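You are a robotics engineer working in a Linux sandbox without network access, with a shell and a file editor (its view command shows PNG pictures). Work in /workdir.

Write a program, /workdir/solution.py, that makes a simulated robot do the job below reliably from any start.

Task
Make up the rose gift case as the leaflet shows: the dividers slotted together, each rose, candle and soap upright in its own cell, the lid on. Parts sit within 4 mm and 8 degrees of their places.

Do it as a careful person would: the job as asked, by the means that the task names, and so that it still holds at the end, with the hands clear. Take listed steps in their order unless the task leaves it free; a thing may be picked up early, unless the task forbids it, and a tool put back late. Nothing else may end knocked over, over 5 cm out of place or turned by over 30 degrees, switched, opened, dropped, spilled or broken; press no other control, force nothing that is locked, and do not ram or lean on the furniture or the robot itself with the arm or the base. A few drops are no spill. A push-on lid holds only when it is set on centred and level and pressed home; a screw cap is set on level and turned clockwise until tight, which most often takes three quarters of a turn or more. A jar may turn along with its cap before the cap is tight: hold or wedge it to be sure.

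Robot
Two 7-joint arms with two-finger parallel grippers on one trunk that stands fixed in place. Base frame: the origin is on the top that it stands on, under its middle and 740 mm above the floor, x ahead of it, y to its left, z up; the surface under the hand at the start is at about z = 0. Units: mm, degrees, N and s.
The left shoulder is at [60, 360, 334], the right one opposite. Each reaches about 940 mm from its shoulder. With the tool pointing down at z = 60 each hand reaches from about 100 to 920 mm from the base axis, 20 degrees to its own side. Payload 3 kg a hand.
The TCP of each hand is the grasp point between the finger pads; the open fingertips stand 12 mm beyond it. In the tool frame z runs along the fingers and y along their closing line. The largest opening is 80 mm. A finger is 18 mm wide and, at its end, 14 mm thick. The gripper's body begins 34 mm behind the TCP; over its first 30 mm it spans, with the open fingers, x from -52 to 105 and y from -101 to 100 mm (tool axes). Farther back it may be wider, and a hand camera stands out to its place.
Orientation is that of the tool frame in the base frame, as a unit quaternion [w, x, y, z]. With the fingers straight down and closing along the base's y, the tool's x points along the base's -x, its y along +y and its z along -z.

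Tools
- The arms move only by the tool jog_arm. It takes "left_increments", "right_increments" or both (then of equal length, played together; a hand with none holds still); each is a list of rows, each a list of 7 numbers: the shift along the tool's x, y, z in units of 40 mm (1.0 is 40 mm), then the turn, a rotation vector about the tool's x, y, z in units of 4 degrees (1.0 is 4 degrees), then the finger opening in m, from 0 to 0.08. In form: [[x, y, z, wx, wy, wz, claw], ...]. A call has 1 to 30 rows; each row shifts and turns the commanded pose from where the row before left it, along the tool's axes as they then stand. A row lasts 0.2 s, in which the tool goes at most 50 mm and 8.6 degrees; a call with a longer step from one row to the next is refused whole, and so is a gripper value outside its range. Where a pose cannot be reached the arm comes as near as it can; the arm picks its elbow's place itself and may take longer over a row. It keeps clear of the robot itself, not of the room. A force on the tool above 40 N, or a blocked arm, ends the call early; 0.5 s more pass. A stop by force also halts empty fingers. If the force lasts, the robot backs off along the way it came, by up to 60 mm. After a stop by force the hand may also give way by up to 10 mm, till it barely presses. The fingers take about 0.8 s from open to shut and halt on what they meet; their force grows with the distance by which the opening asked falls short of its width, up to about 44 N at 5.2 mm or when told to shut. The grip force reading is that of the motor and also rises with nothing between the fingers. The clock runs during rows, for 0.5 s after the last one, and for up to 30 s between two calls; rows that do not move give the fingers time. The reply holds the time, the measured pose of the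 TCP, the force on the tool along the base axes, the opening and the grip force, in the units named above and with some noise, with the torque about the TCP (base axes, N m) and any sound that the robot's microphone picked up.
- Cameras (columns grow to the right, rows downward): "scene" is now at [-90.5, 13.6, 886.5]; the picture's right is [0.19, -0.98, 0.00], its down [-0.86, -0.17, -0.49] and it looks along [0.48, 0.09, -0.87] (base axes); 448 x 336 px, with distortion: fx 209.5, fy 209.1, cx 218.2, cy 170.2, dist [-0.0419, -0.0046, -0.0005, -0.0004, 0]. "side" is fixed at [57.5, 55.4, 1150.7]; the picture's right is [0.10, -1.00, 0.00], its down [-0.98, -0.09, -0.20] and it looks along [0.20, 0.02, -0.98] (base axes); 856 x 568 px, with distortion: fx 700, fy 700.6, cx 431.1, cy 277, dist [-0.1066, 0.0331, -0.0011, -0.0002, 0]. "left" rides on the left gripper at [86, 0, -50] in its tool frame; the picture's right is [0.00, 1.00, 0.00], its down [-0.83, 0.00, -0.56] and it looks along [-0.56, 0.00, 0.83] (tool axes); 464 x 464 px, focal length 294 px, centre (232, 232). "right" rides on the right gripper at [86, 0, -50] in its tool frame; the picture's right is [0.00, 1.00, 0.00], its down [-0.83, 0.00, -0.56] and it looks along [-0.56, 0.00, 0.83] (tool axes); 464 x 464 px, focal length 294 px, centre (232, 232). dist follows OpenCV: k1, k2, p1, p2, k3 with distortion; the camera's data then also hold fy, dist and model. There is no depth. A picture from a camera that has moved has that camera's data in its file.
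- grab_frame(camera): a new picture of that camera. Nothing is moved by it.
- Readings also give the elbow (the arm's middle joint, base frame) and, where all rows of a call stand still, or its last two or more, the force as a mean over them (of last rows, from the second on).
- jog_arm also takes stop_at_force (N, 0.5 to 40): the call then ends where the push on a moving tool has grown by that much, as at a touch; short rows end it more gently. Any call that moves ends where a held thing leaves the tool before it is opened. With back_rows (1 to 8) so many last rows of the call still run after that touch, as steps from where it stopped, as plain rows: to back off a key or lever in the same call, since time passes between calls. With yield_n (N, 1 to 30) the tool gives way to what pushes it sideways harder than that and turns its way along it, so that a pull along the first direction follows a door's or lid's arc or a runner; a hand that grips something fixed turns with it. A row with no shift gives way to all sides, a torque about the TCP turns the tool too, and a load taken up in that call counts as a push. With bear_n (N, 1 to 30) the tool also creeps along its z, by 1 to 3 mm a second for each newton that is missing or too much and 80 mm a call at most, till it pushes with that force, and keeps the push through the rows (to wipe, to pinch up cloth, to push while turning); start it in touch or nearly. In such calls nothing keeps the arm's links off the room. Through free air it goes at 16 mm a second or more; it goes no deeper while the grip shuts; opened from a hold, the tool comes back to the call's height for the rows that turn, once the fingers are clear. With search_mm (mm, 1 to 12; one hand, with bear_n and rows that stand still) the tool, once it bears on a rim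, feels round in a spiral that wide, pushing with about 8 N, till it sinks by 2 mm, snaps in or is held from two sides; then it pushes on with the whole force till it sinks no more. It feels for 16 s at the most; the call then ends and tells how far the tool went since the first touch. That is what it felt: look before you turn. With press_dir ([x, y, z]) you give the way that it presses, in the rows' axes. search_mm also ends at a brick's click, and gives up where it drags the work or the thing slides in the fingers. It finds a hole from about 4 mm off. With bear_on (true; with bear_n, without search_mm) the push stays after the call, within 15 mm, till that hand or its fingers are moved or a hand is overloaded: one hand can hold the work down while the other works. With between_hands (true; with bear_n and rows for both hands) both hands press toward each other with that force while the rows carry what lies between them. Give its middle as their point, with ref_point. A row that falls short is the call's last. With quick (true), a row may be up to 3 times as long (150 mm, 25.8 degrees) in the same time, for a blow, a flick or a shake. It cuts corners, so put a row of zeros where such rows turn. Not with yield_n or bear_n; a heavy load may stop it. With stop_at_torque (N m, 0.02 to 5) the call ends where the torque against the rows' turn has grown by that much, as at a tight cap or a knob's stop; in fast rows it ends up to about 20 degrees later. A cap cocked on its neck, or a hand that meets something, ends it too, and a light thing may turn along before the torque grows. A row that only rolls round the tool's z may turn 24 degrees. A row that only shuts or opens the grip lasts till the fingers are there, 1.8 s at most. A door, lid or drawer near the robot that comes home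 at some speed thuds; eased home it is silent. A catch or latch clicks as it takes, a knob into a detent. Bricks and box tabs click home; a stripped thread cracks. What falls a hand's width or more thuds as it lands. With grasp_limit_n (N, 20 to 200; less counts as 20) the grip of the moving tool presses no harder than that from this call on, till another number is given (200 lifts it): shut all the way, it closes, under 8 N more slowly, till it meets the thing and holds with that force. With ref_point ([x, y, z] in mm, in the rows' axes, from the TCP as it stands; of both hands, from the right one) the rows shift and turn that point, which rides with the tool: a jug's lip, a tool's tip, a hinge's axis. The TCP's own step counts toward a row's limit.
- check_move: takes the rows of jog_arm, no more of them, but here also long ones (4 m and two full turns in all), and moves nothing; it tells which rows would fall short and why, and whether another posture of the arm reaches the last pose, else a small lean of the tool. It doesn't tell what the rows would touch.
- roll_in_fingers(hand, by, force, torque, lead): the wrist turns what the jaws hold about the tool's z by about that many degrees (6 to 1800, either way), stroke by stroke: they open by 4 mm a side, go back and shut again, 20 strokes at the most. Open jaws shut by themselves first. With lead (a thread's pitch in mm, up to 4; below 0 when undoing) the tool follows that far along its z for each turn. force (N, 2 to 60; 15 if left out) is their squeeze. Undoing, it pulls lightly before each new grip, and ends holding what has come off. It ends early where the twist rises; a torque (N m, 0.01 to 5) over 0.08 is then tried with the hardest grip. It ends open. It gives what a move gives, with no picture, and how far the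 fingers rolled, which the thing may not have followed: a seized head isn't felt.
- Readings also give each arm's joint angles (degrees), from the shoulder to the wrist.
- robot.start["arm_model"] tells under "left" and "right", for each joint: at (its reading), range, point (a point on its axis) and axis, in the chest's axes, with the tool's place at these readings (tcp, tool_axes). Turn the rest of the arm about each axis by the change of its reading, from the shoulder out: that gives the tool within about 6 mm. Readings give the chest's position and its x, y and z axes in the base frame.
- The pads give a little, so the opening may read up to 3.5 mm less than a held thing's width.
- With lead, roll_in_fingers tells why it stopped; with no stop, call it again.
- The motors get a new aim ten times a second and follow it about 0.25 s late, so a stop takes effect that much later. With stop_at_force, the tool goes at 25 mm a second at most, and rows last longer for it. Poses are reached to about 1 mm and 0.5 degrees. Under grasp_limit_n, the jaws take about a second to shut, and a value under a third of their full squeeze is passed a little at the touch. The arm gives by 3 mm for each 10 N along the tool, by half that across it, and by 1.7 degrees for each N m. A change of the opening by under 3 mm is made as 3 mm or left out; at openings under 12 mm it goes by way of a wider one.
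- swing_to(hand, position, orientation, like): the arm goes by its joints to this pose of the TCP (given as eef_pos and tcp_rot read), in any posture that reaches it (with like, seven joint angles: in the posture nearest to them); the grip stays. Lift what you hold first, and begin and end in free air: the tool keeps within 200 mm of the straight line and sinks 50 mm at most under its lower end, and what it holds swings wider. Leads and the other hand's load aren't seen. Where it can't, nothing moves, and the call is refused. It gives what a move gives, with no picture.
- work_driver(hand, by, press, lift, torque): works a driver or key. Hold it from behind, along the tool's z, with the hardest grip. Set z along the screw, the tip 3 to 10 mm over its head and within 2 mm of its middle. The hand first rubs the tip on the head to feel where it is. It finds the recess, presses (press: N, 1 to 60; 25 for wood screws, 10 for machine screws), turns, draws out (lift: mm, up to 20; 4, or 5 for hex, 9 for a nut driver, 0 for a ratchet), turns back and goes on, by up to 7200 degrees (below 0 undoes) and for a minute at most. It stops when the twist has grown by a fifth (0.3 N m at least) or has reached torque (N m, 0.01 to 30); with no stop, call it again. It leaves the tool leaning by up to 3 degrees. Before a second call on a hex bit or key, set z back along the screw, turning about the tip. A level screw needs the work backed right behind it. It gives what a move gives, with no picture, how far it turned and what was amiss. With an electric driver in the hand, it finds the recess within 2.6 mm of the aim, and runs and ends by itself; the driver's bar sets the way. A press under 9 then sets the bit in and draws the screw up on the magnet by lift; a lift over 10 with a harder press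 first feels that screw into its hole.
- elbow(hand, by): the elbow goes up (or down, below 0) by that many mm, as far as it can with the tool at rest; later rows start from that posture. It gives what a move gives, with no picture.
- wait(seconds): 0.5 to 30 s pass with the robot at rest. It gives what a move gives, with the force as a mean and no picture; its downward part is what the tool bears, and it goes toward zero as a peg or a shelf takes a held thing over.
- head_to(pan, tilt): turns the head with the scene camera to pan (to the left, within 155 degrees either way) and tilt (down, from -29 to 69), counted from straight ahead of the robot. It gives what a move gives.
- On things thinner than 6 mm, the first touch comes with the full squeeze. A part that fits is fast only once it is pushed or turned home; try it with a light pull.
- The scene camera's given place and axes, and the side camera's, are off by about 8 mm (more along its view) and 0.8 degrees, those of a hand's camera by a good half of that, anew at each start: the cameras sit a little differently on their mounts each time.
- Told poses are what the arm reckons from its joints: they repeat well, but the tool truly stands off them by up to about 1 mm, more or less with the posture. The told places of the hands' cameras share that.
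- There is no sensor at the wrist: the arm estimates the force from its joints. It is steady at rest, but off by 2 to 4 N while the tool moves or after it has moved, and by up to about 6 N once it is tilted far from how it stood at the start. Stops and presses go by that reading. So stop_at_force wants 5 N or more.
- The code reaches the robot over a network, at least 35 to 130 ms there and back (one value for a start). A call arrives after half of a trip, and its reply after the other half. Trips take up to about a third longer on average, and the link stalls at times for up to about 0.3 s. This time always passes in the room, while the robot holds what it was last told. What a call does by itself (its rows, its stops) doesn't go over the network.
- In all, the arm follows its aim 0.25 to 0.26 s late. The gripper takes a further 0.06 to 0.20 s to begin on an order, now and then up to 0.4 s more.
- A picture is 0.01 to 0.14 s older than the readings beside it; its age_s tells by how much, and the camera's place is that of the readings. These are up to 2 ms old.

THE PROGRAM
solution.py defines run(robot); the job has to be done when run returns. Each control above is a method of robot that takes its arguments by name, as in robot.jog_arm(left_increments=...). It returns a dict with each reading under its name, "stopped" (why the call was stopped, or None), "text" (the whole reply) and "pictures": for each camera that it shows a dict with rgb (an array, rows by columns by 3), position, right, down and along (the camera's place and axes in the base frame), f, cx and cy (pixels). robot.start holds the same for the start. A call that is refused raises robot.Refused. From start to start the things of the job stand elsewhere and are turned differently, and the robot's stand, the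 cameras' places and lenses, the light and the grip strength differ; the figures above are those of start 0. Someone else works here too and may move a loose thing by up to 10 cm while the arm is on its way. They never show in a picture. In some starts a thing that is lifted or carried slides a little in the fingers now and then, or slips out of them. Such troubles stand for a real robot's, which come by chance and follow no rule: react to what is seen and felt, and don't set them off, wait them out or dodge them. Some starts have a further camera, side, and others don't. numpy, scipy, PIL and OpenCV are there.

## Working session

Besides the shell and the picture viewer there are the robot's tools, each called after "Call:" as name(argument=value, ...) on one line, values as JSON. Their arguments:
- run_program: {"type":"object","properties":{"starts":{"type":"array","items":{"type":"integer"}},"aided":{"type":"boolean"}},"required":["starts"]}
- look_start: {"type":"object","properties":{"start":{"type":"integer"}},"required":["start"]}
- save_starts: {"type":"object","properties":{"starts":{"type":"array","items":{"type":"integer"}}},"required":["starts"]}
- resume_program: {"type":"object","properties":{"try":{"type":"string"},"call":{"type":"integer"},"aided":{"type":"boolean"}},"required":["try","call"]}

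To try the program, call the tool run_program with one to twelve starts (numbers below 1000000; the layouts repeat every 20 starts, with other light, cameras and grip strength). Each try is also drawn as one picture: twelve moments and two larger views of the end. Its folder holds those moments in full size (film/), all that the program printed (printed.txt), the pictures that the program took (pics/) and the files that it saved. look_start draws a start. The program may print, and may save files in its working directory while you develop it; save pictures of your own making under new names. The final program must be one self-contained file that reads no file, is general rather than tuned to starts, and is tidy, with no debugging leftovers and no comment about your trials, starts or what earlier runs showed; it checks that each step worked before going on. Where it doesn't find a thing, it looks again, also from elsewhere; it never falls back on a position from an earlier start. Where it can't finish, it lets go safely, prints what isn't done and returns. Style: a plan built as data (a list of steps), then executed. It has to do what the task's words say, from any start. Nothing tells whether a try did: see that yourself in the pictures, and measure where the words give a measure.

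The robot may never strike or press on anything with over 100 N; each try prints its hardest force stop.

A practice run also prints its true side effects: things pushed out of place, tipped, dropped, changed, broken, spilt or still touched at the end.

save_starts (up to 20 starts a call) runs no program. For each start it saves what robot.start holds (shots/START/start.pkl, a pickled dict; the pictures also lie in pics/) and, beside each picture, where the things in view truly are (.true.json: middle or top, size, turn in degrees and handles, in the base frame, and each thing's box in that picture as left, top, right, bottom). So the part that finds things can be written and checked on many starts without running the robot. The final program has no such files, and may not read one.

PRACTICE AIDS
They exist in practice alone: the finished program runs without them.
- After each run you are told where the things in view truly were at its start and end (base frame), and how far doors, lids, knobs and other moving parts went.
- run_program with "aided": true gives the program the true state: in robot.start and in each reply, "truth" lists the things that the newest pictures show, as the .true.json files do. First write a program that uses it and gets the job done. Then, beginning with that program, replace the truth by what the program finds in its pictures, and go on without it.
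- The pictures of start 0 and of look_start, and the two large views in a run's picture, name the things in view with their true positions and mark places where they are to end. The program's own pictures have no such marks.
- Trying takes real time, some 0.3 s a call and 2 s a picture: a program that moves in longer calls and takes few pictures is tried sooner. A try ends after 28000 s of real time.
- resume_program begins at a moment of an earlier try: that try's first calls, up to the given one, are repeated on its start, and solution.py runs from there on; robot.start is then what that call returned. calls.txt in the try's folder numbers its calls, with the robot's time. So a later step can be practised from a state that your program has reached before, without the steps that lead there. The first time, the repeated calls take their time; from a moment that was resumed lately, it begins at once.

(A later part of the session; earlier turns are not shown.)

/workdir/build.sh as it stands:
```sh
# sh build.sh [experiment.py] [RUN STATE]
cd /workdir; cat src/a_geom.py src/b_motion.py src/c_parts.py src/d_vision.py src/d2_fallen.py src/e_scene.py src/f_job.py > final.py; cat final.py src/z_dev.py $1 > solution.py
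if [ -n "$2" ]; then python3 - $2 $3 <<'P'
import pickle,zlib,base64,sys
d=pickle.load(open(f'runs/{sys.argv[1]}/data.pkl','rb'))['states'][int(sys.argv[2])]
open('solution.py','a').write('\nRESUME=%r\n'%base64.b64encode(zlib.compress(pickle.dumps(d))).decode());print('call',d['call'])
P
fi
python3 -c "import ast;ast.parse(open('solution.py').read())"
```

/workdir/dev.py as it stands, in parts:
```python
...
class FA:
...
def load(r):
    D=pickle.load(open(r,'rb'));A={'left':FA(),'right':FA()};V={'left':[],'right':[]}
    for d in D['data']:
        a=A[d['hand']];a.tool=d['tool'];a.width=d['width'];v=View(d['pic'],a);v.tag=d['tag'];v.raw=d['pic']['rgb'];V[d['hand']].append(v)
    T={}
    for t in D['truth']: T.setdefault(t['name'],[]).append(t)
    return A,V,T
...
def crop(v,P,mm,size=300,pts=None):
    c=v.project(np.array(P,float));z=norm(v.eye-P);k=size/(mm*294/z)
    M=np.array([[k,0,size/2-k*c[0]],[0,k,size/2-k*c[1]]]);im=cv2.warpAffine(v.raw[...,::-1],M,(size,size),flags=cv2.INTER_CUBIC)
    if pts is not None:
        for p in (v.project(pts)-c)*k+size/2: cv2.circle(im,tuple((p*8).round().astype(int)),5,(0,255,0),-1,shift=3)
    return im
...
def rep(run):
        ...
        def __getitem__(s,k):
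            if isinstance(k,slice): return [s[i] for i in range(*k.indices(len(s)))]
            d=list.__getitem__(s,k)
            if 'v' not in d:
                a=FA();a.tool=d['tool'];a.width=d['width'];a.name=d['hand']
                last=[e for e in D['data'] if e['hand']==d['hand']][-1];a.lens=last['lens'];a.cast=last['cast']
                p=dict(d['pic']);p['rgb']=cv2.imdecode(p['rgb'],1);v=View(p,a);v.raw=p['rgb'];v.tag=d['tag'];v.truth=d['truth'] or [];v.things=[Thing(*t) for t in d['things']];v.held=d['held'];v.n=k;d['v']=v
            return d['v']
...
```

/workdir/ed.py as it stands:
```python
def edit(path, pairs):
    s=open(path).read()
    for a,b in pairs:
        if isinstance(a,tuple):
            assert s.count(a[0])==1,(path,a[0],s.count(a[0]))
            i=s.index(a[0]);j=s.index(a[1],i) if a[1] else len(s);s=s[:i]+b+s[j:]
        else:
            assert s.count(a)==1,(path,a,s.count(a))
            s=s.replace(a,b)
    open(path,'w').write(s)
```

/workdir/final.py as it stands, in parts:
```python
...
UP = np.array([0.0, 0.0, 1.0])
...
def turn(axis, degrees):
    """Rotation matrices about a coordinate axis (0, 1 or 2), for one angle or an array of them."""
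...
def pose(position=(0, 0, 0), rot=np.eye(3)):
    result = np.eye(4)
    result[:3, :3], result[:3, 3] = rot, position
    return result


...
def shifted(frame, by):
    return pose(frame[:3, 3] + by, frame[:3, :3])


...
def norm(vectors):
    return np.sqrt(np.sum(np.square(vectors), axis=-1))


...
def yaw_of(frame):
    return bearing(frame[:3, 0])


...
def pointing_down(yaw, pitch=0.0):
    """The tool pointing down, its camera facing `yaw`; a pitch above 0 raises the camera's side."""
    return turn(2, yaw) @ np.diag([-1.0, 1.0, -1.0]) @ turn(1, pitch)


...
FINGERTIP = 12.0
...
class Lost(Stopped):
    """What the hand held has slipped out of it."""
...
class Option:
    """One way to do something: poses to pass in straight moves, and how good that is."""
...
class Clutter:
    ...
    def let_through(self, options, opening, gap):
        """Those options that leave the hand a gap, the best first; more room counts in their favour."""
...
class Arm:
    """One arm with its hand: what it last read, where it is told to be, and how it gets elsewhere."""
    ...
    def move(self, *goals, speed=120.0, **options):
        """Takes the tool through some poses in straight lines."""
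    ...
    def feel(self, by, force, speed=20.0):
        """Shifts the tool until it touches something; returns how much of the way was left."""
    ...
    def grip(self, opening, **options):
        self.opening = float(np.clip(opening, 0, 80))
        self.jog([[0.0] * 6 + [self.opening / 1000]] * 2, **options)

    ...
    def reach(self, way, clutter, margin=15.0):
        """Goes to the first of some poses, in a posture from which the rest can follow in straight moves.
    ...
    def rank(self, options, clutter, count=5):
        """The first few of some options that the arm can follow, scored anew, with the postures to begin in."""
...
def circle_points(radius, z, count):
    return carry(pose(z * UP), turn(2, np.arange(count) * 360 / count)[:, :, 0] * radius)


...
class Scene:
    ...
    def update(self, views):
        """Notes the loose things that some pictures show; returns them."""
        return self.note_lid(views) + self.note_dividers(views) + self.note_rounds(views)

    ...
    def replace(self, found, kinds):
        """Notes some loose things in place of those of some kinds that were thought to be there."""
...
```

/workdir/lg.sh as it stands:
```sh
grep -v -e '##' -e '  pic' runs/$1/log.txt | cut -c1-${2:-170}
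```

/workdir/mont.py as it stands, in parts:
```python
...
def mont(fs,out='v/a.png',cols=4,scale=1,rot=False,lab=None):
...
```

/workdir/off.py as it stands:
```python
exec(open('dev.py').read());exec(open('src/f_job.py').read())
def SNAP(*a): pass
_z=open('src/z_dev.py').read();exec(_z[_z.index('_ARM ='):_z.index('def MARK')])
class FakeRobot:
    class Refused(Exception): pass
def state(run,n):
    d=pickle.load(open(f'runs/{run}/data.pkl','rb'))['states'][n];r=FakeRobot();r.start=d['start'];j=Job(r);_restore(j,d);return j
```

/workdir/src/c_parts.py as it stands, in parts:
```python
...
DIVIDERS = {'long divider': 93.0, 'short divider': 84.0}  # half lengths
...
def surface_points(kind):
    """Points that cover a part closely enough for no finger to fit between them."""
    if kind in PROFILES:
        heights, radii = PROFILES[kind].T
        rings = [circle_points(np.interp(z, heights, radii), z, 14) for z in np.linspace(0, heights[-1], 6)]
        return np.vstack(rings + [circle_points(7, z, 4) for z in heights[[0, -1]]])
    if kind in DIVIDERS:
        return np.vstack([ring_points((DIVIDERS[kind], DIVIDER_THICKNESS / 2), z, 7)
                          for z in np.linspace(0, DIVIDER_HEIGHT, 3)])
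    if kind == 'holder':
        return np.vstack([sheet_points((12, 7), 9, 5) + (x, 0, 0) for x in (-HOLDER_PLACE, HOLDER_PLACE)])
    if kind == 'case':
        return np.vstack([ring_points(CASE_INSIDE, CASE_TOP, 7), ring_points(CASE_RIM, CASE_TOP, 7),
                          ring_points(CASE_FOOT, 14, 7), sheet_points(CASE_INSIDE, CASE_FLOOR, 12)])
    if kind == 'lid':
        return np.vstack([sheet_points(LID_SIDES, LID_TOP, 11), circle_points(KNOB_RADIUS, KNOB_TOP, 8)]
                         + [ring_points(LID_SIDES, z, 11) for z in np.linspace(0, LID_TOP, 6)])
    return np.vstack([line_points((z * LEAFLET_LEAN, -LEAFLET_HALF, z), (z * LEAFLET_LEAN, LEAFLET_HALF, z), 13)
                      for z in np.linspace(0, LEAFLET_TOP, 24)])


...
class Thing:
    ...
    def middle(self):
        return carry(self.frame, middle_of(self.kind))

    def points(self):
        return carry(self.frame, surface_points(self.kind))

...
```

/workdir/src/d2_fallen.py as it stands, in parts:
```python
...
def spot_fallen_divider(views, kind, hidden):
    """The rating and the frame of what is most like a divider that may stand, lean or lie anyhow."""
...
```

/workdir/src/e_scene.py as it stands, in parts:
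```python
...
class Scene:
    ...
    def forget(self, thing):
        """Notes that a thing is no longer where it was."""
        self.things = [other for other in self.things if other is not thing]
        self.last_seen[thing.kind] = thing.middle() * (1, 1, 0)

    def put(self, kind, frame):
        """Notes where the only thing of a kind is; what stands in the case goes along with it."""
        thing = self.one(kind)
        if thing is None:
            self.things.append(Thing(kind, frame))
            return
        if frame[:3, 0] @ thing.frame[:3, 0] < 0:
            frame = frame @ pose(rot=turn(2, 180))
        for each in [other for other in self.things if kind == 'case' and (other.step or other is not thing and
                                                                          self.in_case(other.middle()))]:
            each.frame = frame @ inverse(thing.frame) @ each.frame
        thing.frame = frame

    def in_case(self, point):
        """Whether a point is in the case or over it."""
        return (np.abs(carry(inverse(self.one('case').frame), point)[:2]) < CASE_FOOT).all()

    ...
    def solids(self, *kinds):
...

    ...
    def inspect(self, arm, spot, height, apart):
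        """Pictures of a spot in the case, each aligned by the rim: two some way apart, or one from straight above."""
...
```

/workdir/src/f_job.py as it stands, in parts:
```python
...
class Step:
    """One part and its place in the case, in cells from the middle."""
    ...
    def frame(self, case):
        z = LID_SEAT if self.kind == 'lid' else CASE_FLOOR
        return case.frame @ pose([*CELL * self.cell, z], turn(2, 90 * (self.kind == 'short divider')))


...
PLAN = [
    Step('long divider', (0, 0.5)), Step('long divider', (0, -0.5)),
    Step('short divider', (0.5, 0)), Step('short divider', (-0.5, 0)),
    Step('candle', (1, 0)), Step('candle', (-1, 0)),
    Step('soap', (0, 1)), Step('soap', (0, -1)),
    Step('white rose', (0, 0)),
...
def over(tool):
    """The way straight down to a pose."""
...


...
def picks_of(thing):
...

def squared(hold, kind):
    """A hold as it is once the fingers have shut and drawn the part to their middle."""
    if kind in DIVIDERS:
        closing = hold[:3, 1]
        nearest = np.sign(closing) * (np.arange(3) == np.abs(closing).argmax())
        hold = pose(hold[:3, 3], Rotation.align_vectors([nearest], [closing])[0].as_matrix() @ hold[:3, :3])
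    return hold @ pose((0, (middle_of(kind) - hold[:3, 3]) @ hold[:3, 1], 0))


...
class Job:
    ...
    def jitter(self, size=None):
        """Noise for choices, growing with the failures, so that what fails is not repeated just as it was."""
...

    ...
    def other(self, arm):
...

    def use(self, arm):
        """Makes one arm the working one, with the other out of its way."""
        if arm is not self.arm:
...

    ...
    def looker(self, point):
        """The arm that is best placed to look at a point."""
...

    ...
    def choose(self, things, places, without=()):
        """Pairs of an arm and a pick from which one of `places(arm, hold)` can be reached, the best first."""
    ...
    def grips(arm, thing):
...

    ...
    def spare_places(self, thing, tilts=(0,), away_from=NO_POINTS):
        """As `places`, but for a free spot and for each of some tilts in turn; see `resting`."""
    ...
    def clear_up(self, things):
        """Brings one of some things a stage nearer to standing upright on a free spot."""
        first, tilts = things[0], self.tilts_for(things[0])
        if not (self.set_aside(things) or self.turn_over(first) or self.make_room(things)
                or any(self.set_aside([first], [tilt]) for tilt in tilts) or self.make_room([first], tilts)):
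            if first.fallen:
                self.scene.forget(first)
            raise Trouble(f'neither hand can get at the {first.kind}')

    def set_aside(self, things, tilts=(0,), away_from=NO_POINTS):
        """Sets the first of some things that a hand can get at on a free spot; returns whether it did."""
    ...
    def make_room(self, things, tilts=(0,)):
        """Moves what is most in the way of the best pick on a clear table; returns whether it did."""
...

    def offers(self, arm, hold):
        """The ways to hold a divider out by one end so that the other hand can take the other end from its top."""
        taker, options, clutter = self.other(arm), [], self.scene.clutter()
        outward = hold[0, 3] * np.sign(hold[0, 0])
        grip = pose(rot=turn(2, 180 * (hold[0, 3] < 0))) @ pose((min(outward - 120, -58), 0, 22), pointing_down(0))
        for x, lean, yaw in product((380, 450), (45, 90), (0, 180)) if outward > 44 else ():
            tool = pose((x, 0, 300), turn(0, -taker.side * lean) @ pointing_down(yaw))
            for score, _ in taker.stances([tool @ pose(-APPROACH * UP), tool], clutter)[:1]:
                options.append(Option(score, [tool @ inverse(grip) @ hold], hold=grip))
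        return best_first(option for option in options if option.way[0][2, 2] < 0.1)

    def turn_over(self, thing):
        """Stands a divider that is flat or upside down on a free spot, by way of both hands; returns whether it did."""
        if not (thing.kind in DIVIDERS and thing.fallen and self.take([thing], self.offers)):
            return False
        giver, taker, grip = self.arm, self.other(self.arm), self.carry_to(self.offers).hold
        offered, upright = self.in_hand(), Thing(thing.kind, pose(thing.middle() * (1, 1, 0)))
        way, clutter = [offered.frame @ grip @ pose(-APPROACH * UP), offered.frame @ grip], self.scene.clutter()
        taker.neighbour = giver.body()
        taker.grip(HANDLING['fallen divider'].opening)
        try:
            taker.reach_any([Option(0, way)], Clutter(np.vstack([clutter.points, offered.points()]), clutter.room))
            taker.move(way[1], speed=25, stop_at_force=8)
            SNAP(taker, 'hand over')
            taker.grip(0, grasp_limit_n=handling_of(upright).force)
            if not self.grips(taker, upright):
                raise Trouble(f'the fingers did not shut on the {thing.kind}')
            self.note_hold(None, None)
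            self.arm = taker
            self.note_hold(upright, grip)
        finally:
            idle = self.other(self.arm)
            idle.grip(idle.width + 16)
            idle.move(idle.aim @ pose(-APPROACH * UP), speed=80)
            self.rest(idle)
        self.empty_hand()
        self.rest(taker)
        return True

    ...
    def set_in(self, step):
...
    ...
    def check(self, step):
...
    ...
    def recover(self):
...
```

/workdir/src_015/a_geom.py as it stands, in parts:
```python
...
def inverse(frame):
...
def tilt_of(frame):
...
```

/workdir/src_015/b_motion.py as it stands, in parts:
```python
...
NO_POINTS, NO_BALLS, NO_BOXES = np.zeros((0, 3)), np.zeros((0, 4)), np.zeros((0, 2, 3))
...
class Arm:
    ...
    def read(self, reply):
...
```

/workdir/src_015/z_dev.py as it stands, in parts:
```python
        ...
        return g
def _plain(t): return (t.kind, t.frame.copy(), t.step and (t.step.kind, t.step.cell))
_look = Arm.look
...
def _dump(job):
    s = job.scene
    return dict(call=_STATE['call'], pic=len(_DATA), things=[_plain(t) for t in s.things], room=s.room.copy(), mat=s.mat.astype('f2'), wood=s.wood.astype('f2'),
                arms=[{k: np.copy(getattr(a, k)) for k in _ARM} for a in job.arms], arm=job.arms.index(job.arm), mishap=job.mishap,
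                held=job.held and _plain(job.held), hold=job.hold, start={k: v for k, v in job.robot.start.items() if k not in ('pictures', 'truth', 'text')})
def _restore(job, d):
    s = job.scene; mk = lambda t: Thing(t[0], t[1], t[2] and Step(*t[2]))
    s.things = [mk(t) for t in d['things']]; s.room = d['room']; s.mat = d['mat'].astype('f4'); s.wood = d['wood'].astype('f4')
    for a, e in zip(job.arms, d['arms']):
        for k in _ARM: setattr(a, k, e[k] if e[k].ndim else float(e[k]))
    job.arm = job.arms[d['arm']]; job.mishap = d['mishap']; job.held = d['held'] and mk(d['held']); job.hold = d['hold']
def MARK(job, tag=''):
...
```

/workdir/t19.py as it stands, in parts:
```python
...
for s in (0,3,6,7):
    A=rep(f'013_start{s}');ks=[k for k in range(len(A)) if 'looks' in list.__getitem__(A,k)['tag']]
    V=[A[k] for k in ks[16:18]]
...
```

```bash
            arm.move(shifted(arm.aim, 28 * UP))
            view = arm.look()
        raise Trouble(f'the {kind} does not sit well in the fingers')

    def hover_over(self, step):
        """Brings the held thing over its place and measures both anew; returns the tool's pose at that place."""
        scene, arm = self.scene, self.arm
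        for _ in range(3):
            spin = self.carry_to(self.places(step)).spin
            if scene.track_case([self.measure_hold()], [] if step.kind == 'lid' else self.in_hand().solids()):
                return step.frame(scene.one('case')) @ pose(rot=turn(2, spin)) @ self.hold
            arm.move(shifted(arm.aim, 60 * UP))
            scene.find_case(arm)
        raise Trouble('the case does not stay in sight')

    def set_in(self, step):
        """Lowers the held thing onto its place and lets go of it. A divider that sticks is tried a bit to each side."""
        arm, tool = self.arm, self.hover_over(step)
        for nudge in (0, 1.5, -1.5) if step.kind in DIVIDERS else (0,):
            above = shifted(tool, CLEAR * UP + nudge * self.in_hand().frame[:3, 0])
            arm.move(above, speed=60)
            arm.settle(above)
            arm.feel(-(CLEAR + 4 * (step.kind == 'lid')) * UP, 8, speed=15)
            LOG('lowered', arm.force, arm.tool[:3, 3] - tool[:3, 3])
            self.check_grip()
            if arm.tool[2, 3] - tool[2, 3] < 11:
                self.release().step = step
                return
        raise Trouble(f'the {step.kind} does not go in')

    def placed(self, step):
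        return next((thing for thing in self.scene.things if thing.step == step), None)

    def check(self, step):
        """Measures a part that was set in the case; unless it is at its place, it has to come out again."""
        scene, thing = self.scene, self.placed(step)
        self.done.discard(step)
        spot = [*CELL * step.cell, LID_SEAT + LID_TOP if step.kind == 'lid' else CASE_TOP]
        views = scene.inspect(self.arm, spot, *((145, 0) if step.kind in PROFILES else (220, 140)))
        place = step.frame(scene.one('case'))
        frame = scene.measure_placed(step.kind, place, views)
        if frame is None:
            scene.forget(thing)
            raise Trouble(f'the {step.kind} is not to be seen at its place')
        thing.frame = frame
        LOG('offset', offset_from(place, thing))
        if offset_from(place, thing) > HANDLING[step.kind].slack:
            thing.step, thing.fallen = None, True
            raise Trouble(f'the {step.kind} is off its place')
        self.done.add(step)
        self.failures = 0

    # ---- the steps

    def attempt(self, step):
        """Works toward a step: does it, or clears away one thing that keeps it from being done."""
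        self.empty_hand()
        if self.scene.fallen():
            return self.clear_up(self.scene.fallen()[:1])
        if self.is_missing(step.kind) and self.search(step.kind):
            return
        if not self.placed(step):
            for earlier in PLAN:
                if step.kind == 'lid' and earlier.kind in PROFILES and self.scene.one('lid'):
                    self.check(earlier)
            things = self.find(step.kind)
            if things[0].fallen or is_lying(things[0]) or not self.take(things, self.places(step)):
                return self.clear_up(things)
            self.set_in(step)
        self.check(step)

    def recover(self):
        """Notes if the held thing is gone, and takes the hand up out of whatever went wrong."""
        arm = self.arm
        self.failures += 1
        if self.held and not self.grips(arm, self.held):
            self.dropped.add(self.held.kind)
            self.scene.forget(self.in_hand())
            self.note_hold(None, None)
        if arm.tool[2, 3] < 130:
            arm.move(shifted(arm.aim, min(130 - arm.tool[2, 3], 70) * UP), speed=60)

    def tries(self, what, action, *arguments):
        """Does something and returns whether it went through; if not, says why and backs out of it."""
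        try:
            action(*arguments)
            return True
        except (Trouble, self.robot.Refused) as trouble:
            print(f'{what}: {trouble}')
            LOG('TROUBLE', trouble)
            with suppress(Trouble, self.robot.Refused):
                self.recover()
            return False

    def to_do(self):
        return [step for step in PLAN if step not in self.done]

    def work(self):
        if not any(self.tries('first look', self.prepare) for _ in range(3)):
            return
        tries = dict.fromkeys(PLAN, 0)
        while self.to_do() and tries[self.to_do()[0]] < TRIES_A_STEP:
            step = self.to_do()[0]
            tries[step] += 1
            LOG('=====', step)
            self.tries(step, self.attempt, step)

    def finish(self):
        """Leaves the hands empty and clear of the work."""
        if not self.tries('putting down', self.empty_hand):
            self.tries('letting go', self.let_go)
        self.tries('going to rest', self.rest, self.arm)


def run(robot):
    job = Job(robot)
    job.work()
    job.finish()
    print('Not done: ' + ', '.join(map(str, job.to_do())) if job.to_do() else 'The gift case is made up.')
E
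```

```text
(no output)
```

```bash
cd /workdir && python3 - <<'E'
exec(open('ed.py').read())
edit('src/f_job.py',[("""        self.done.add(step)
        self.failures = 0
""","""        self.done.add(step)
"""),("""            self.set_in(step)
        self.check(step)
""","""            self.set_in(step)
        self.check(step)
        self.failures = 0
"""),
("""        views = scene.inspect(self.arm, spot, *""","""        arm = self.looker(thing.middle()) if self.failures else self.arm
        views = scene.inspect(arm, spot, *"""),
("    def recover(self):","    def recover(self, trouble):"),
("        if self.held and not self.grips(arm, self.held):\n            self.dropped","        if self.held and (isinstance(trouble, Lost) or not self.grips(arm, self.held)):\n            self.dropped"),
("self.recover()","self.recover(trouble)"),
("thing.kind in DIVIDERS and thing.fallen and self.take","thing.kind in DIVIDERS and tilt_of(thing.frame) > 50 and self.take")])
edit('src/e_scene.py',[(("        for each in [other for other in self.things if kind == 'case'","        thing.frame = frame\n"),"""        if kind == 'case':
            for each in [other for other in self.things if other is not thing and self.in_case(other.middle())]:
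                each.frame = frame @ inverse(thing.frame) @ each.frame
""")])
edit('src/z_dev.py',[("t.step and (t.step.kind, t.step.cell))","t.step and (t.step.kind, t.step.cell), t.fallen)"),
("mishap=job.mishap,","last_seen=dict(s.last_seen), done=[(t.kind, t.cell) for t in job.done], dropped=set(job.dropped), failures=job.failures,"),
("t[2] and Step(*t[2]))","t[2] and Step(*t[2]), *t[3:])"),
("job.mishap = d['mishap'];","s.last_seen = d.get('last_seen', {}); job.done = {Step(*t) for t in d['done']} if 'done' in d else {t.step for t in s.things if t.step}; job.dropped = d.get('dropped', set()); job.failures = d.get('failures', 0);")])
E
cat > t20.py <<'E'
exec(open('off.py').read())
def LOG(*a): pass
for s in eval(sys.argv[1]):
    A=rep(f'013_start{s}');ks=[k for k in range(len(A)) if 'looks' in list.__getitem__(A,k)['tag']]
    S=pickle.load(open(f'runs/013_start{s}/data.pkl','rb'))['states']
    for n,kind in enumerate(['long divider','short divider']*2):
        V=[A[k] for k in ks[4*n:4*n+4]];job=state(f'013_start{s}',n);job.held=None
        for a in job.arms: a.load=NO_BOXES
        r,f=spot_fallen_divider(V,kind,solids(V[0],*DIVIDERS));th=Thing(kind,f,fallen=True);job.scene.things.append(th)
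        print(s,n,kind[:5],round(r,2),th.middle().round(),'tilt',round(tilt_of(f)),'slope',round(f[2,0]*57),'in case' if job.scene.in_case(th.middle()) else '',len(picks_of(th)),end=' ')
        for name,pl in (('up',job.spare_places(th)),('over',job.offers),('side',job.spare_places(th,[90])),('down',job.spare_places(th,[180]))):
            if name!='up' and tilt_of(f)<50: continue
            t0=time.time();c=job.choose([th],pl);print('|',name,len(c),c and (c[0][0].name[0],c[0][1].hold[:3,3].round().tolist()),round(time.time()-t0,1),end=' ')
        print(flush=True)
E
python3 t20.py '(0,3)' > v/o1.txt 2>&1 & python3 t20.py '(6,7)' > v/o2.txt 2>&1; wait; cat v/o1.txt v/o2.txt
```

```text
0 0 long  0.58 [300. 220.  38.] tilt 11 slope 10  156 | up 6 ('r', [60.0, -0.0, 22.0]) 4.4 
0 1 short 0.8 [306. -82.  23.] tilt 142 slope 7  156 | up 0 [] 3.2 | over 6 ('r', [-48.0, 2.0, 5.0]) 3.8 | side 0 [] 3.2 | down 5 ('l', [72.0, 2.0, -2.0]) 5.0 
0 2 long  0.46 [331. 192.   1.] tilt 5 slope 2 in case 156 | up 6 ('r', [60.0, -0.0, 28.0]) 4.2 
0 3 short 0.78 [305. -81.  24.] tilt 140 slope 7  156 | up 0 [] 3.7 | over 6 ('r', [-48.0, 3.0, 5.0]) 5.9 | side 0 [] 3.1 | down 6 ('l', [72.0, 2.0, -2.0]) 4.7 
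3 0 long  0.91 [282. -52.  22.] tilt 90 slope 9 in case 78 | up 0 [] 2.4 | over 6 ('l', [48.0, 16.0, 13.0]) 3.7 | side 6 ('l', [48.0, 16.0, 13.0]) 3.7 | down 0 [] 2.2 
3 1 short 0.97 [297. -59.  24.] tilt 97 slope -10 in case 78 | up 0 [] 3.1 | over 6 ('r', [-48.0, 16.0, 13.0]) 3.7 | side 6 ('l', [-48.0, 16.0, 13.0]) 4.8 | down 0 [] 2.9 
3 2 long  0.87 [299.  -1.  28.] tilt 85 slope -12 in case 78 | up 0 [] 2.1 | over 6 ('l', [-60.0, 16.0, 13.0]) 4.0 | side 6 ('r', [-72.0, 16.0, 13.0]) 3.1 | down 0 [] 2.1 
3 3 short 0.73 [297. -59.  23.] tilt 102 slope -10 in case 78 | up 0 [] 2.0 | over 6 ('r', [-48.0, 16.0, 13.0]) 3.8 | side 6 ('r', [0.0, 16.0, 13.0]) 3.5 | down 0 [] 2.1 
6 0 long  0.56 [260. 300.  25.] tilt 6 slope -5  156 | up 6 ('r', [-72.0, 0.0, 22.0]) 6.0 
6 1 short 0.62 [ 243. -133.   14.] tilt 6 slope 0  156 | up 6 ('l', [60.0, -0.0, 22.0]) 3.4 
6 2 long  0.81 [308.  96.  21.] tilt 91 slope -9 in case 78 | up 0 [] 2.8 | over 6 ('r', [48.0, 16.0, 13.0]) 4.5 | side 6 ('r', [48.0, 16.0, 13.0]) 3.8 | down 0 [] 2.1 
6 3 short 0.95 [363.  43.  24.] tilt 95 slope -9 in case 78 | up 0 [] 2.5 | over 6 ('l', [-48.0, 16.0, 13.0]) 3.7 | side 6 ('r', [-48.0, 16.0, 13.0]) 4.0 | down 0 [] 2.1 
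7 0 long  0.91 [171. 237.   6.] tilt 98 slope 1  78 | up 0 [] 0.9 | over 0 [] 1.2 | side 0 [] 1.4 | down 0 [] 1.4 
7 1 short 0.67 [ 271. -265.   30.] tilt 5 slope 0  156 | up 6 ('l', [60.0, -0.0, 22.0]) 8.6 
7 2 long  0.9 [282. 104.   3.] tilt 92 slope 0  78 | up 0 [] 0.2 | over 0 [] 0.2 | side 0 [] 0.2 | down 0 [] 0.2 
7 3 short 0.63 [290. 104.   4.] tilt 94 slope 0  78 | up 0 [] 1.6 | over 6 ('l', [-60.0, 16.0, 13.0]) 4.3 | side 6 ('r', [-24.0, 16.0, 13.0]) 3.5 | down 0 [] 1.0 
```

```bash
cd /workdir && cat > t21.py <<'E'
exec(open('off.py').read())
ims=[]
for s in (0,6,7):
    A=rep(f'013_start{s}');ks=[k for k in range(len(A)) if 'looks' in list.__getitem__(A,k)['tag']]
    for n,kind in enumerate(['long divider','short divider']*2):
        V=[A[k] for k in ks[4*n:4*n+4]]
        if s==6 and n>1: continue
        r,f=spot_fallen_divider(V,kind,solids(V[0],*DIVIDERS));th=Thing(kind,f)
        im=crop(V[0],th.middle(),330,380,th.points());cv2.putText(im,f'{s}:{n}',(5,20),0,.6,(0,0,0),2);ims.append(im)
mont(ims,cols=5)
E
python3 t21.py
```

```text
(no output)
```

View /workdir/v/a.png

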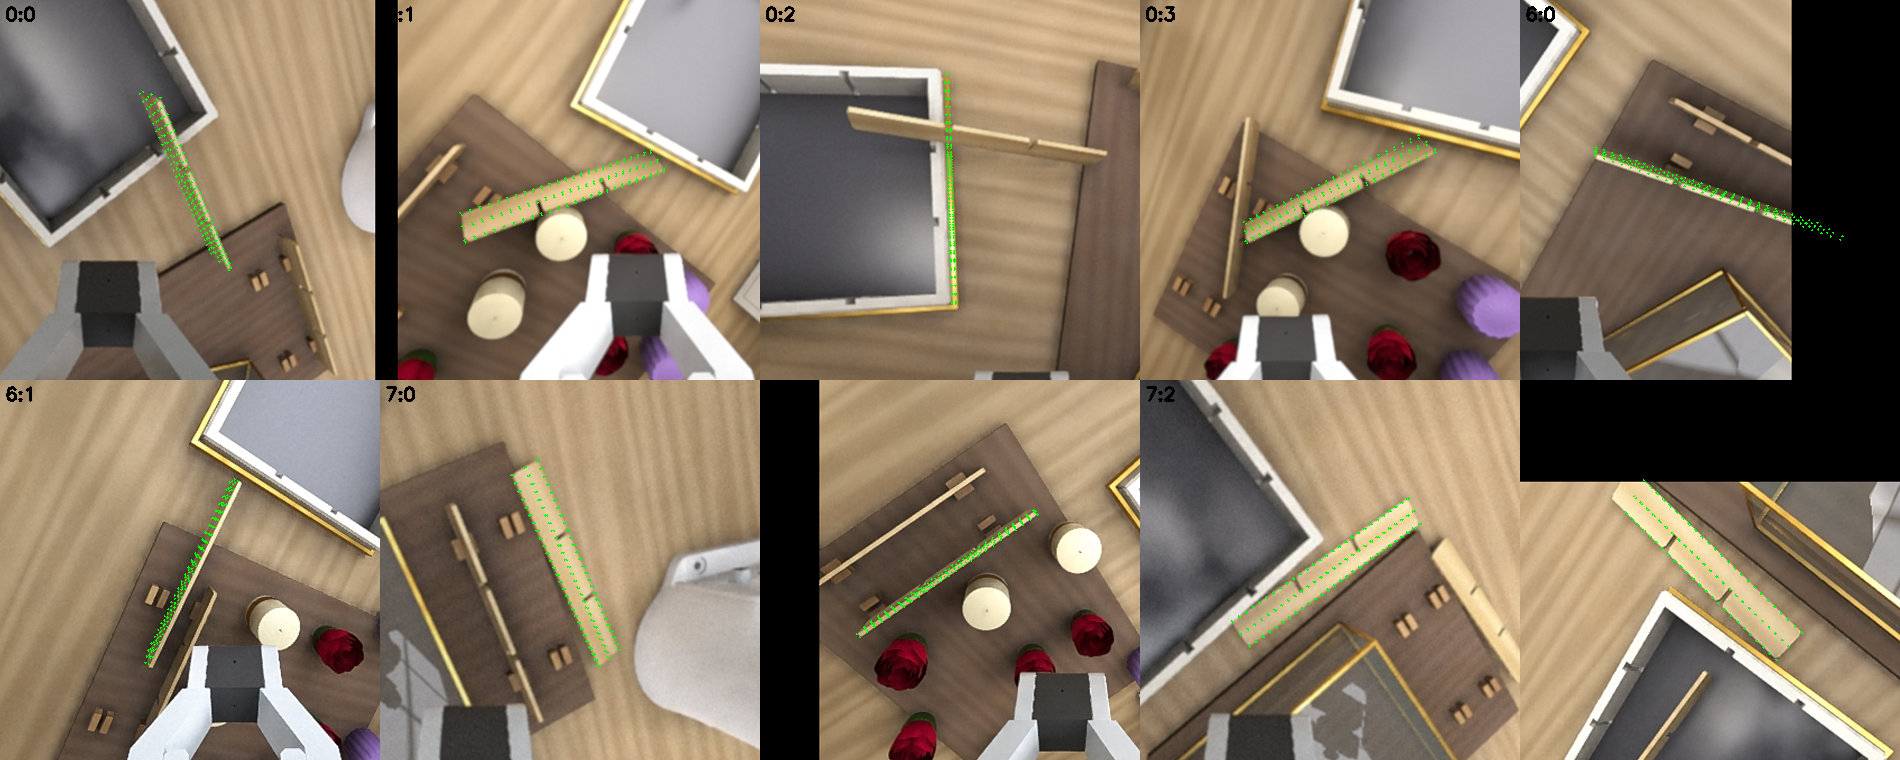

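```bash
cd /workdir && python3 - <<'E'
exec(open('ed.py').read())
edit('src/f_job.py',[("""                or any(self.set_aside([first], [tilt]) for tilt in tilts) or self.make_room([first], tilts)):
""","""                or any(self.set_aside([first], [tilt]) for tilt in tilts) or self.make_room([first], tilts)
                or first.kind in DIVIDERS and first.fallen and self.drag(first)):
"""),
("""    def offers(self, arm, hold):""",'''    def drag(self, thing):
        """Presses on a divider that the fingers cannot get around and draws it into the open; returns if it did."""
        clutter = self.scene.clutter(thing)
        options = clutter.let_through([replace(option, score=option.score + 2 * self.jitter())
                                       for option in drags_of(thing, clutter)], 0, 1)
        for arm in (self.arm, self.other(self.arm)):
            for option in arm.rank(options, clutter, count=3):
                _, start, end = option.way
                self.use(arm).grip(0)
                if arm.reach(option.way, self.scene.clutter()):
                    self.scene.forget(thing)
                    arm.move(shifted(start, 8 * UP), speed=60)
                    arm.feel(-25 * UP, 6, speed=10)
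                    arm.jog(arm.rows([shifted(arm.aim, (end - start)[:3, 3])], speed=25), bear_n=7)
                    arm.aim = arm.tool
                    arm.move(over(arm.aim)[0])
                    return True
        return False

    def offers(self, arm, hold):'''),
("""def squared(hold, kind):""",'''def drags_of(thing, clutter):
    """Ways for shut fingers to draw a divider along the ground, scored by the room on the way and at its end."""
    points = thing.points()
    walls = cKDTree(clutter.points[clutter.points[:, 2] > points[:, 2].min() + 4, :2])
    for along, way in product(range(-70, 71, 35), circle_points(1, 0, 12)):
        spot = thing.middle() + along * thing.frame[:3, 0] + 4 * way
        near = norm((points - spot)[:, :2]) < 22
        gaps = np.array([walls.query((points + step * way)[:, :2])[0] for step in (10, 30, 55)])
        for roll in range(0, 360, 90):
            tool = pose((*spot[:2], points[near, 2].max() + FINGERTIP + 3), pointing_down(yaw_of(thing.frame) + roll))
            yield Option(min(gaps[-1, near].min(), 30) + 4 * min(gaps.min(), 6), over(tool) + [shifted(tool, 55 * way)])


def squared(hold, kind):''')])
E
cat > x/drop.py <<'E'

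_INJ = dict(f=None)
_jog = Arm.jog
def jog(self, rows, **o):
    f = _INJ['f']
    if f is not None and _INJ.get('on') and len(rows) > 3 and f < 1:
        n = int(f * len(rows)); wide = min(80, self.width + 10); _INJ['f'] = None
        rows = rows[:n] + [r[:6] + [wide / 1000] for r in rows[n:n + 3]] + [[0.] * 6 + [wide / 1000]] * 2
        _jog(self, rows); self.aim = self.tool; self.grip(0); LOG('INJECTED at', self.tool[:3, 3], f)
        raise Lost('injected drop')
    return _jog(self, rows, **o)
Arm.jog = jog
_carry = Job.carry_to
def carry_to(self, options):
    if _INJ['f'] is None or _INJ['f'] > 0:
        _INJ['on'] = True
        try: o = _carry(self, options)
        finally: _INJ['on'] = False
    if _INJ['f'] is not None:
        _INJ['f'] = None; a = self.arm
        a.move(shifted(a.aim, _INJ.get('off', np.zeros(3))) @ pose(rot=turn(1, _INJ.get('tip', 0))))
        a.grip(a.width + 10); a.grip(0); LOG('INJECTED at hover', _INJ.get('off'))
        raise Lost('injected drop')
    return o
Job.carry_to = carry_to
def _rng(robot): return np.random.default_rng(int(abs(robot.start['left_eef_pos'][0] * 10 + robot.start['right_eef_pos'][1] * 1000)))
_set_in = Job.set_in; _SEEN = set(); _P = {}
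def set_in(self, step):
    rng = _INJ.setdefault('rng', _rng(self.robot))
    if step not in _SEEN and rng.random() < _P.get(step.kind, 0):
        _INJ['f'] = rng.uniform(*_P.get('f', (-0.25, 1.15))); _INJ['off'] = rng.normal(0, 4, 3) * (1, 1, 0)
    _SEEN.add(step)
    return _set_in(self, step)
Job.set_in = set_in
E
cat > x/a.py <<'E'

_P.update(dict.fromkeys(DIVIDERS, 1.0))
TRIES_A_STEP = 9
Job.to_do = lambda self: [s for s in PLAN[:4] if s not in self.done]
E
cat >> t20.py <<'E'
        if tilt_of(f)>50:
            cl=job.scene.clutter(th);o=cl.let_through(list(drags_of(th,cl)),0,1);print('    drags',len(o),[[(round(x.score),x.way[1][:3,3].round().tolist(),(x.way[2]-x.way[1])[:2,3].round().tolist()) for x in a.rank(o,cl,2)] for a in job.arms])
E
python3 t20.py '(7,)'; cat x/drop.py x/a.py > x/cur.py; sh build.sh x/cur.py; python3 -m pyflakes final.py 2>&1 | grep -v -e LOG -e SNAP
```

```text
7 0 long  0.91 [171. 237.   6.] tilt 98 slope 1  78 | up 0 [] 1.0 | over 0 [] 1.1 | side 0 [] 1.2 | down 0 [] 1.2 
    drags 174 [[(75, [175.0, 199.0, 26.0], [-28.0, -48.0]), (73, [173.0, 200.0, 25.0], [-48.0, -28.0])], [(76, [175.0, 199.0, 26.0], [-28.0, -48.0]), (67, [173.0, 200.0, 25.0], [-48.0, -28.0])]]
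7 1 short 0.67 [ 271. -265.   30.] tilt 5 slope 0  156 | up 6 ('l', [60.0, -0.0, 22.0]) 7.4 
7 2 long  0.9 [282. 104.   3.] tilt 92 slope 0  78 | up 0 [] 0.2 | over 0 [] 0.2 | side 0 [] 0.2 | down 0 [] 0.2 
    drags 74 [[(87, [208.0, 105.0, 20.0], [-55.0, 0.0]), (76, [208.0, 105.0, 20.0], [-55.0, 0.0])], [(66, [208.0, 105.0, 20.0], [-55.0, 0.0]), (55, [208.0, 105.0, 20.0], [-55.0, 0.0])]]
7 3 short 0.63 [290. 104.   4.] tilt 94 slope 0  78 | up 0 [] 1.7 | over 6 ('l', [-60.0, 16.0, 13.0]) 6.5 | side 6 ('r', [-24.0, 16.0, 13.0]) 5.1 | down 0 [] 1.7 
    drags 78 [[(80, [216.0, 105.0, 22.0], [-55.0, 0.0]), (49, [216.0, 105.0, 22.0], [-55.0, 0.0])], [(71, [216.0, 105.0, 22.0], [-55.0, 0.0]), (70, [216.0, 105.0, 22.0], [-55.0, 0.0])]]
python3.13: No module named pyflakes
```

```bash
cd /workdir && python3 - <<'E'
exec(open('ed.py').read())
edit('src/f_job.py',[("""            yield Option(min(gaps[-1, near].min(), 30) + 4 * min(gaps.min(), 6), over(tool) + [shifted(tool, 55 * way)])
""","""            yield Option(score, over(tool) + [shifted(tool, 55 * way)])
"""),("""        for roll in range(0, 360, 90):
            tool = pose((*spot""","""        score = min(gaps[-1, near].min(), 30) + 4 * min(gaps.min(), 6) - 0.2 * abs(spot[0] + 55 * way[0] - 380)
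        for roll in range(0, 360, 90):
            tool = pose((*spot""")])
E
sh build.sh x/cur.py
```

```text
(no output)
```

Call:
run_program(starts=[3,7], aided=true)

```text
start 3: the program ran to its end; ended at 839 s after 551 calls; force stops 0; side effects: none; picture: runs/016_start3/film.png
truly, at the start (base frame, mm): gift case middle [309.0, -58.0, 16.0], turned -61.0 degrees; long divider middle [205.0, 216.0, 21.0], turned -79.0 degrees; short divider middle [220.0, -395.0, 21.0], turned -89.0 degrees; long divider middle [244.0, 223.0, 21.0], turned -79.0 degrees; short divider middle [260.0, -394.0, 21.0], turned -89.0 degrees; votive candle middle [296.0, -312.0, 28.0], turned -75.0 degrees; votive candle middle [320.0, -393.0, 28.0], turned -89.0 degrees; rose bloom middle [306.0, -500.0, 29.0], turned 78.0 degrees; rose bloom middle [392.0, -314.0, 29.0], turned -89.0 degrees; rose bloom middle [393.0, -392.0, 29.0], turned -89.0 degrees; rose bloom middle [394.0, -470.0, 29.0], turned -89.0 degrees; round soap middle [458.0, -333.0, 27.0], turned -11.0 degrees; round soap middle [466.0, -391.0, 27.0], turned -89.0 degrees; rose bloom middle [467.0, -469.0, 29.0], turned -89.0 degrees; clear case lid middle [372.0, 263.0, 48.0], turned -89.0 degrees; gift case leaflet middle [620.0, -75.0, 133.0], turned -90.0 degrees
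truly, at the end (base frame, mm): gift case middle [309.0, -58.0, 16.0], turned -60.0 degrees; long divider middle [286.0, -71.0, 18.0], turned -60.0 degrees; short divider middle [325.0, -83.0, 18.0], turned 29.0 degrees; long divider middle [334.0, -44.0, 18.0], turned 120.0 degrees; short divider middle [294.0, -31.0, 18.0], turned 29.0 degrees; votive candle middle [296.0, -312.0, 28.0], turned -75.0 degrees; votive candle middle [320.0, -393.0, 28.0], turned -89.0 degrees; rose bloom middle [306.0, -500.0, 29.0], turned 78.0 degrees; rose bloom middle [392.0, -314.0, 29.0], turned -89.0 degrees; rose bloom middle [393.0, -392.0, 29.0], turned -89.0 degrees; rose bloom middle [394.0, -470.0, 29.0], turned -89.0 degrees; round soap middle [458.0, -333.0, 27.0], turned -11.0 degrees; round soap middle [466.0, -391.0, 27.0], turned -89.0 degrees; rose bloom middle [467.0, -469.0, 29.0], turned -89.0 degrees; clear case lid middle [372.0, 263.0, 48.0], turned -89.0 degrees
long divider at (0, 0.5): injected drop
long divider at (0, -0.5): injected drop
short divider at (0.5, 0): injected drop
short divider at (-0.5, 0): injected drop
short divider at (-0.5, 0): no short divider is to be seen
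The gift case is made up.

start 7: the program ran to its end; ended at 1083 s after 728 calls; force stops 0; side effects: none; picture: runs/016_start7/film.png
truly, at the start (base frame, mm): gift case middle [389.0, -7.0, 16.0], turned 6.0 degrees; long divider middle [207.0, 243.0, 21.0], turned -87.0 degrees; short divider middle [223.0, -278.0, 21.0], turned -91.0 degrees; long divider middle [247.0, 245.0, 21.0], turned -87.0 degrees; short divider middle [263.0, -279.0, 21.0], turned -91.0 degrees; votive candle middle [317.0, -170.0, 28.0], turned 113.0 degrees; votive candle middle [311.0, -259.0, 28.0], turned -115.0 degrees; rose bloom middle [310.0, -346.0, 29.0], turned 145.0 degrees; rose bloom middle [398.0, -204.0, 29.0], turned -91.0 degrees; rose bloom middle [394.0, -268.0, 29.0], turned 23.0 degrees; rose bloom middle [383.0, -399.0, 29.0], turned 3.0 degrees; round soap middle [484.0, -176.0, 27.0], turned 142.0 degrees; round soap middle [469.0, -284.0, 27.0], turned -91.0 degrees; rose bloom middle [466.0, -346.0, 29.0], turned -29.0 degrees; clear case lid middle [387.0, 253.0, 48.0], turned -87.0 degrees; gift case leaflet middle [624.0, 6.0, 133.0], turned -90.0 degrees
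truly, at the end (base frame, mm): gift case middle [389.0, -7.0, 16.0], turned 6.0 degrees; long divider middle [388.0, 21.0, 44.0], turned 6.0 degrees; short divider middle [223.0, -278.0, 21.0], turned -91.0 degrees; long divider middle [387.0, 21.0, 18.0], turned -174.0 degrees; short divider middle [263.0, -279.0, 21.0], turned -91.0 degrees; votive candle middle [317.0, -170.0, 28.0], turned 113.0 degrees; votive candle middle [311.0, -259.0, 28.0], turned -115.0 degrees; rose bloom middle [310.0, -346.0, 29.0], turned 145.0 degrees; rose bloom middle [398.0, -204.0, 29.0], turned -91.0 degrees; rose bloom middle [394.0, -268.0, 29.0], turned 23.0 degrees; rose bloom middle [383.0, -399.0, 29.0], turned 3.0 degrees; round soap middle [484.0, -176.0, 27.0], turned 142.0 degrees; round soap middle [469.0, -284.0, 27.0], turned -91.0 degrees; rose bloom middle [466.0, -346.0, 29.0], turned -29.0 degrees; clear case lid middle [388.0, 253.0, 48.0], turned -87.0 degrees
long divider at (0, 0.5): injected drop
long divider at (0, 0.5): the long divider does not go in
long divider at (0, 0.5): the long divider does not go in
looking for a long divider: the right hand cannot look at [ 734. -663.    5.]
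long divider at (0, 0.5): the long divider does not go in
long divider at (0, 0.5): the left hand cannot look at [ 456. -574.   13.]
looking for a long divider: the right hand cannot look at [ 725. -674.   -2.]
long divider at (0, 0.5): the long divider does not go in
long divider at (0, 0.5): the long divider does not go in
long divider at (0, 0.5): the long divider does not go in
long divider at (0, 0.5): the right arm finds no way
putting down: the right arm finds no way
Not done: long divider at (0, 0.5), long divider at (0, -0.5), short divider at (0.5, 0), short divider at (-0.5, 0)
```

```bash
cd /workdir; sh lg.sh 016_start3 150 | grep -v -e '^case' -e '^lid' -e '^divider' -e '^sunk'
```

```text
[-790.  670.] [('case', 309.0, -58.0, 0.0, 0), ('leaflet', 518.0, -76.0, 0.0, 0), ('lid', 372.0, 263.0, 7.0, 1), ('long divider', 244.0, 225.0, 21.0, 
===== long divider at (0, 0.5)
  state 0 call 63 
found [('lid', 372.0, 263.0, 7.0, 1), ('long divider', 244.0, 224.0, 21.0, 0), ('long divider', 204.0, 217.0, 21.0, 0)]
choose 31 [('r', 107), ('r', 105), ('r', 96), ('l', 44), ('l', 41), ('l', 39)]
hold right long divider [204.4 216.5  21. ] [-18.   0.  28.] 180.0 180.0 [ 53.8  28.   20.9 120.8 -17.4  34.1 -13.7]
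gripped 2.2
INJECTED at hover [3.5 0.9 0. ]
TROUBLE injected drop
===== long divider at (0, 0.5)
  state 1 call 85 
fallen? long divider 0.62 [213.4 221.6  57. ] 24.4
fallen! long divider 0.55 [206.  216.1  30.7] 7.76 -0.01
===== long divider at (0, 0.5)
  state 2 call 116 
found [('long divider', 244.0, 224.0, 21.0, 0), ('long divider', 207.0, 220.0, 21.0, 0)]
choose 31 [('r', 105), ('r', 104), ('r', 92), ('l', 40), ('l', 38), ('l', 34)]
hold right long divider [207.2 219.6  21. ] [-18.   0.  28.] 180.0 180.0 [ 53.7  28.5  20.9 120.  -17.5  34.4 -13.6]
gripped 2.6
lowered [ 1.7  1.8 -2.5] [-0.8  0.1 13.2]
lowered [ 3.   1.6 -0.3] [-0.8  0.7  0.3]
offset 0.49
===== long divider at (0, -0.5)
  state 3 call 154 
found [('lid', 372.0, 263.0, 7.0, 1), ('long divider', 244.0, 223.0, 21.0, 0)]
choose 8 [('r', 95), ('r', 58), ('r', 56), ('l', 30), ('l', 5), ('l', 3)]
hold right long divider [243.9 222.6  21. ] [18. -0. 28.] 180.0 -0.0 [  56.5   33.9   17.4  109.6  -15.5   38.8 -197.5]
gripped 2.2
INJECTED at [340.6 -60.1  92.6] 0.95
TROUBLE injected drop
===== long divider at (0, -0.5)
  state 4 call 179 
fallen? long divider 0.84 [338.2 -41.2  33.1] 88.48
fallen! long divider 0.82 [338.2 -41.2  33.2] 89.3 -0.01
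===== long divider at (0, -0.5)
  state 5 call 200 
choose 78 []
choose 78 [('r', 109), ('r', 108), ('r', 107), ('l', 108), ('l', 108), ('l', 107)]
hold right long divider [338.2 -41.2  33.2] [-48.   15.5  13. ] 90.0 180.0 [ 43.    3.6  -0.3 155.4  -2.   20.5 -71.6]
gripped 25.1
put down at [463.7 476.3  22. ] 180.0
left 1.1
===== long divider at (0, -0.5)
  state 6 call 232 
found [('long divider', 515.0, 426.0, 13.0, 0)]
choose 41 [('l', 111), ('l', 81), ('l', 80)]
hold left long divider [514.6 426.1  13. ] [60. -0. 24.] 180.0 -0.0 [-12.4  10.6  -2.1 151.2   1.2  18.3 -60.2]
gripped 2.5
lowered [-0.4  0.8 -0.1] [ 0.1 -0.7  0.7]
offset 0.79
===== short divider at (0.5, 0)
  state 7 call 268 
found [('short divider', 260.0, -394.0, 21.0, 0), ('short divider', 220.0, -394.0, 21.0, 0), ('red rose', 306.0, -500.0, 28.0, 0), ('red rose', 395.0,
choose 150 [('r', 35), ('r', 33), ('r', 33), ('l', 15), ('l', 9)]
hold right short divider [ 260.1 -393.5   21. ] [-66.   0.  24.] 180.0 180.0 [  24.3    9.8  -59.3  157.9 -153.1  -19.    28.7]
gripped 2.5
INJECTED at hover [1.4 6.7 0. ]
TROUBLE injected drop
===== short divider at (0.5, 0)
  state 8 call 296 
fallen? short divider 0.61 [295.3 -24.5  43. ] 178.93
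fallen! short divider 0.62 [296.3 -24.1  43. ] 1.63 -0.01
===== short divider at (0.5, 0)
  state 9 call 319 
choose 156 [('r', 136), ('r', 135), ('r', 127), ('l', 79), ('l', 115), ('l', 77)]
hold right short divider [296.3 -24.1  43. ] [60.  -0.1 22. ] 178.47 -0.0 [  29.6   11.4   20.8  143.6   -8.6   26.5 -151.7]
gripped 2.6
put down at [ 442.5 -170.3   22.2] 179.96
left -1.2
===== short divider at (0.5, 0)
  state 10 call 339 
found [('short divider', 390.0, -201.0, 13.0, 0), ('red rose', 391.0, -314.0, 28.0, 0), ('soap', 458.0, -334.0, 28.0, 0)]
choose 67 [('r', 133), ('r', 133), ('r', 132), ('l', 118), ('l', 114), ('l', 115)]
hold right short divider [ 389.9 -200.7   13. ] [12.  -0.  23.7] 168.0 -0.0 [  24.6    8.8    1.4  150.4   -1.6   32.8 -181.7]
gripped 2.4
lowered [ 1.9  1.4 -0.9] [0.6 0.3 0.6]
offset 1.16
===== short divider at (-0.5, 0)
  state 11 call 378 
found [('short divider', 220.0, -395.0, 21.0, 0), ('red rose', 305.0, -501.0, 28.0, 0), ('red rose', 391.0, -315.0, 28.0, 0), ('red rose', 393.0, -393
choose 85 [('r', 0), ('r', -2)]
hold right short divider [ 219.6 -395.5   21. ] [-66.    0.   23.7] 168.0 180.0 [  -9.2   12.4  -45.5  159.5 -143.4  -26.6   -0.8]
gripped 2.4
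INJECTED at hover [ 1.4 -4.   0. ]
TROUBLE injected drop
===== short divider at (-0.5, 0)
  state 12 call 406 
fallen? short divider 0.61 [323.8 -89.9  43.5] 178.98
fallen! short divider 0.47 [288.9 107.5   4.2] 45.67 -0.17
TROUBLE no short divider is to be seen
===== short divider at (-0.5, 0)
  state 13 call 460 
fallen? short divider 0.81 [ 329.9 -102.9   34.7] 90.37
fallen! short divider 0.77 [ 329.9 -103.    34.6] 90.58 -0.0
===== short divider at (-0.5, 0)
  state 14 call 478 
choose 78 []
choose 78 [('r', 61), ('r', 59), ('r', 67), ('l', 118), ('l', 113), ('l', 113)]
hold left short divider [ 329.9 -103.    34.6] [ 48.  -15.5  13. ] 90.0 -0.0 [ 55.9  19.6   8.6 129.7  -5.6  31.7  97.4]
gripped 25.4
put down at [ 464. -576.   22.] 180.0
left -0.1
===== short divider at (-0.5, 0)
  state 15 call 509 
found [('short divider', 514.0, -526.0, 13.0, 0), ('white rose', 464.0, -469.0, 29.0, 14)]
choose 69 [('r', 119), ('r', 124), ('r', 110)]
hold right short divider [ 514.3 -526.    13. ] [-45.    0.   23.7] 168.0 180.0 [ -22.4   14.7   -2.7  144.2   36.2   20.5 -103.5]
gripped 2.4
lowered [2.  0.7 0.2] [0.7 0.1 0.1]
offset 0.43
cpu 182.21
```

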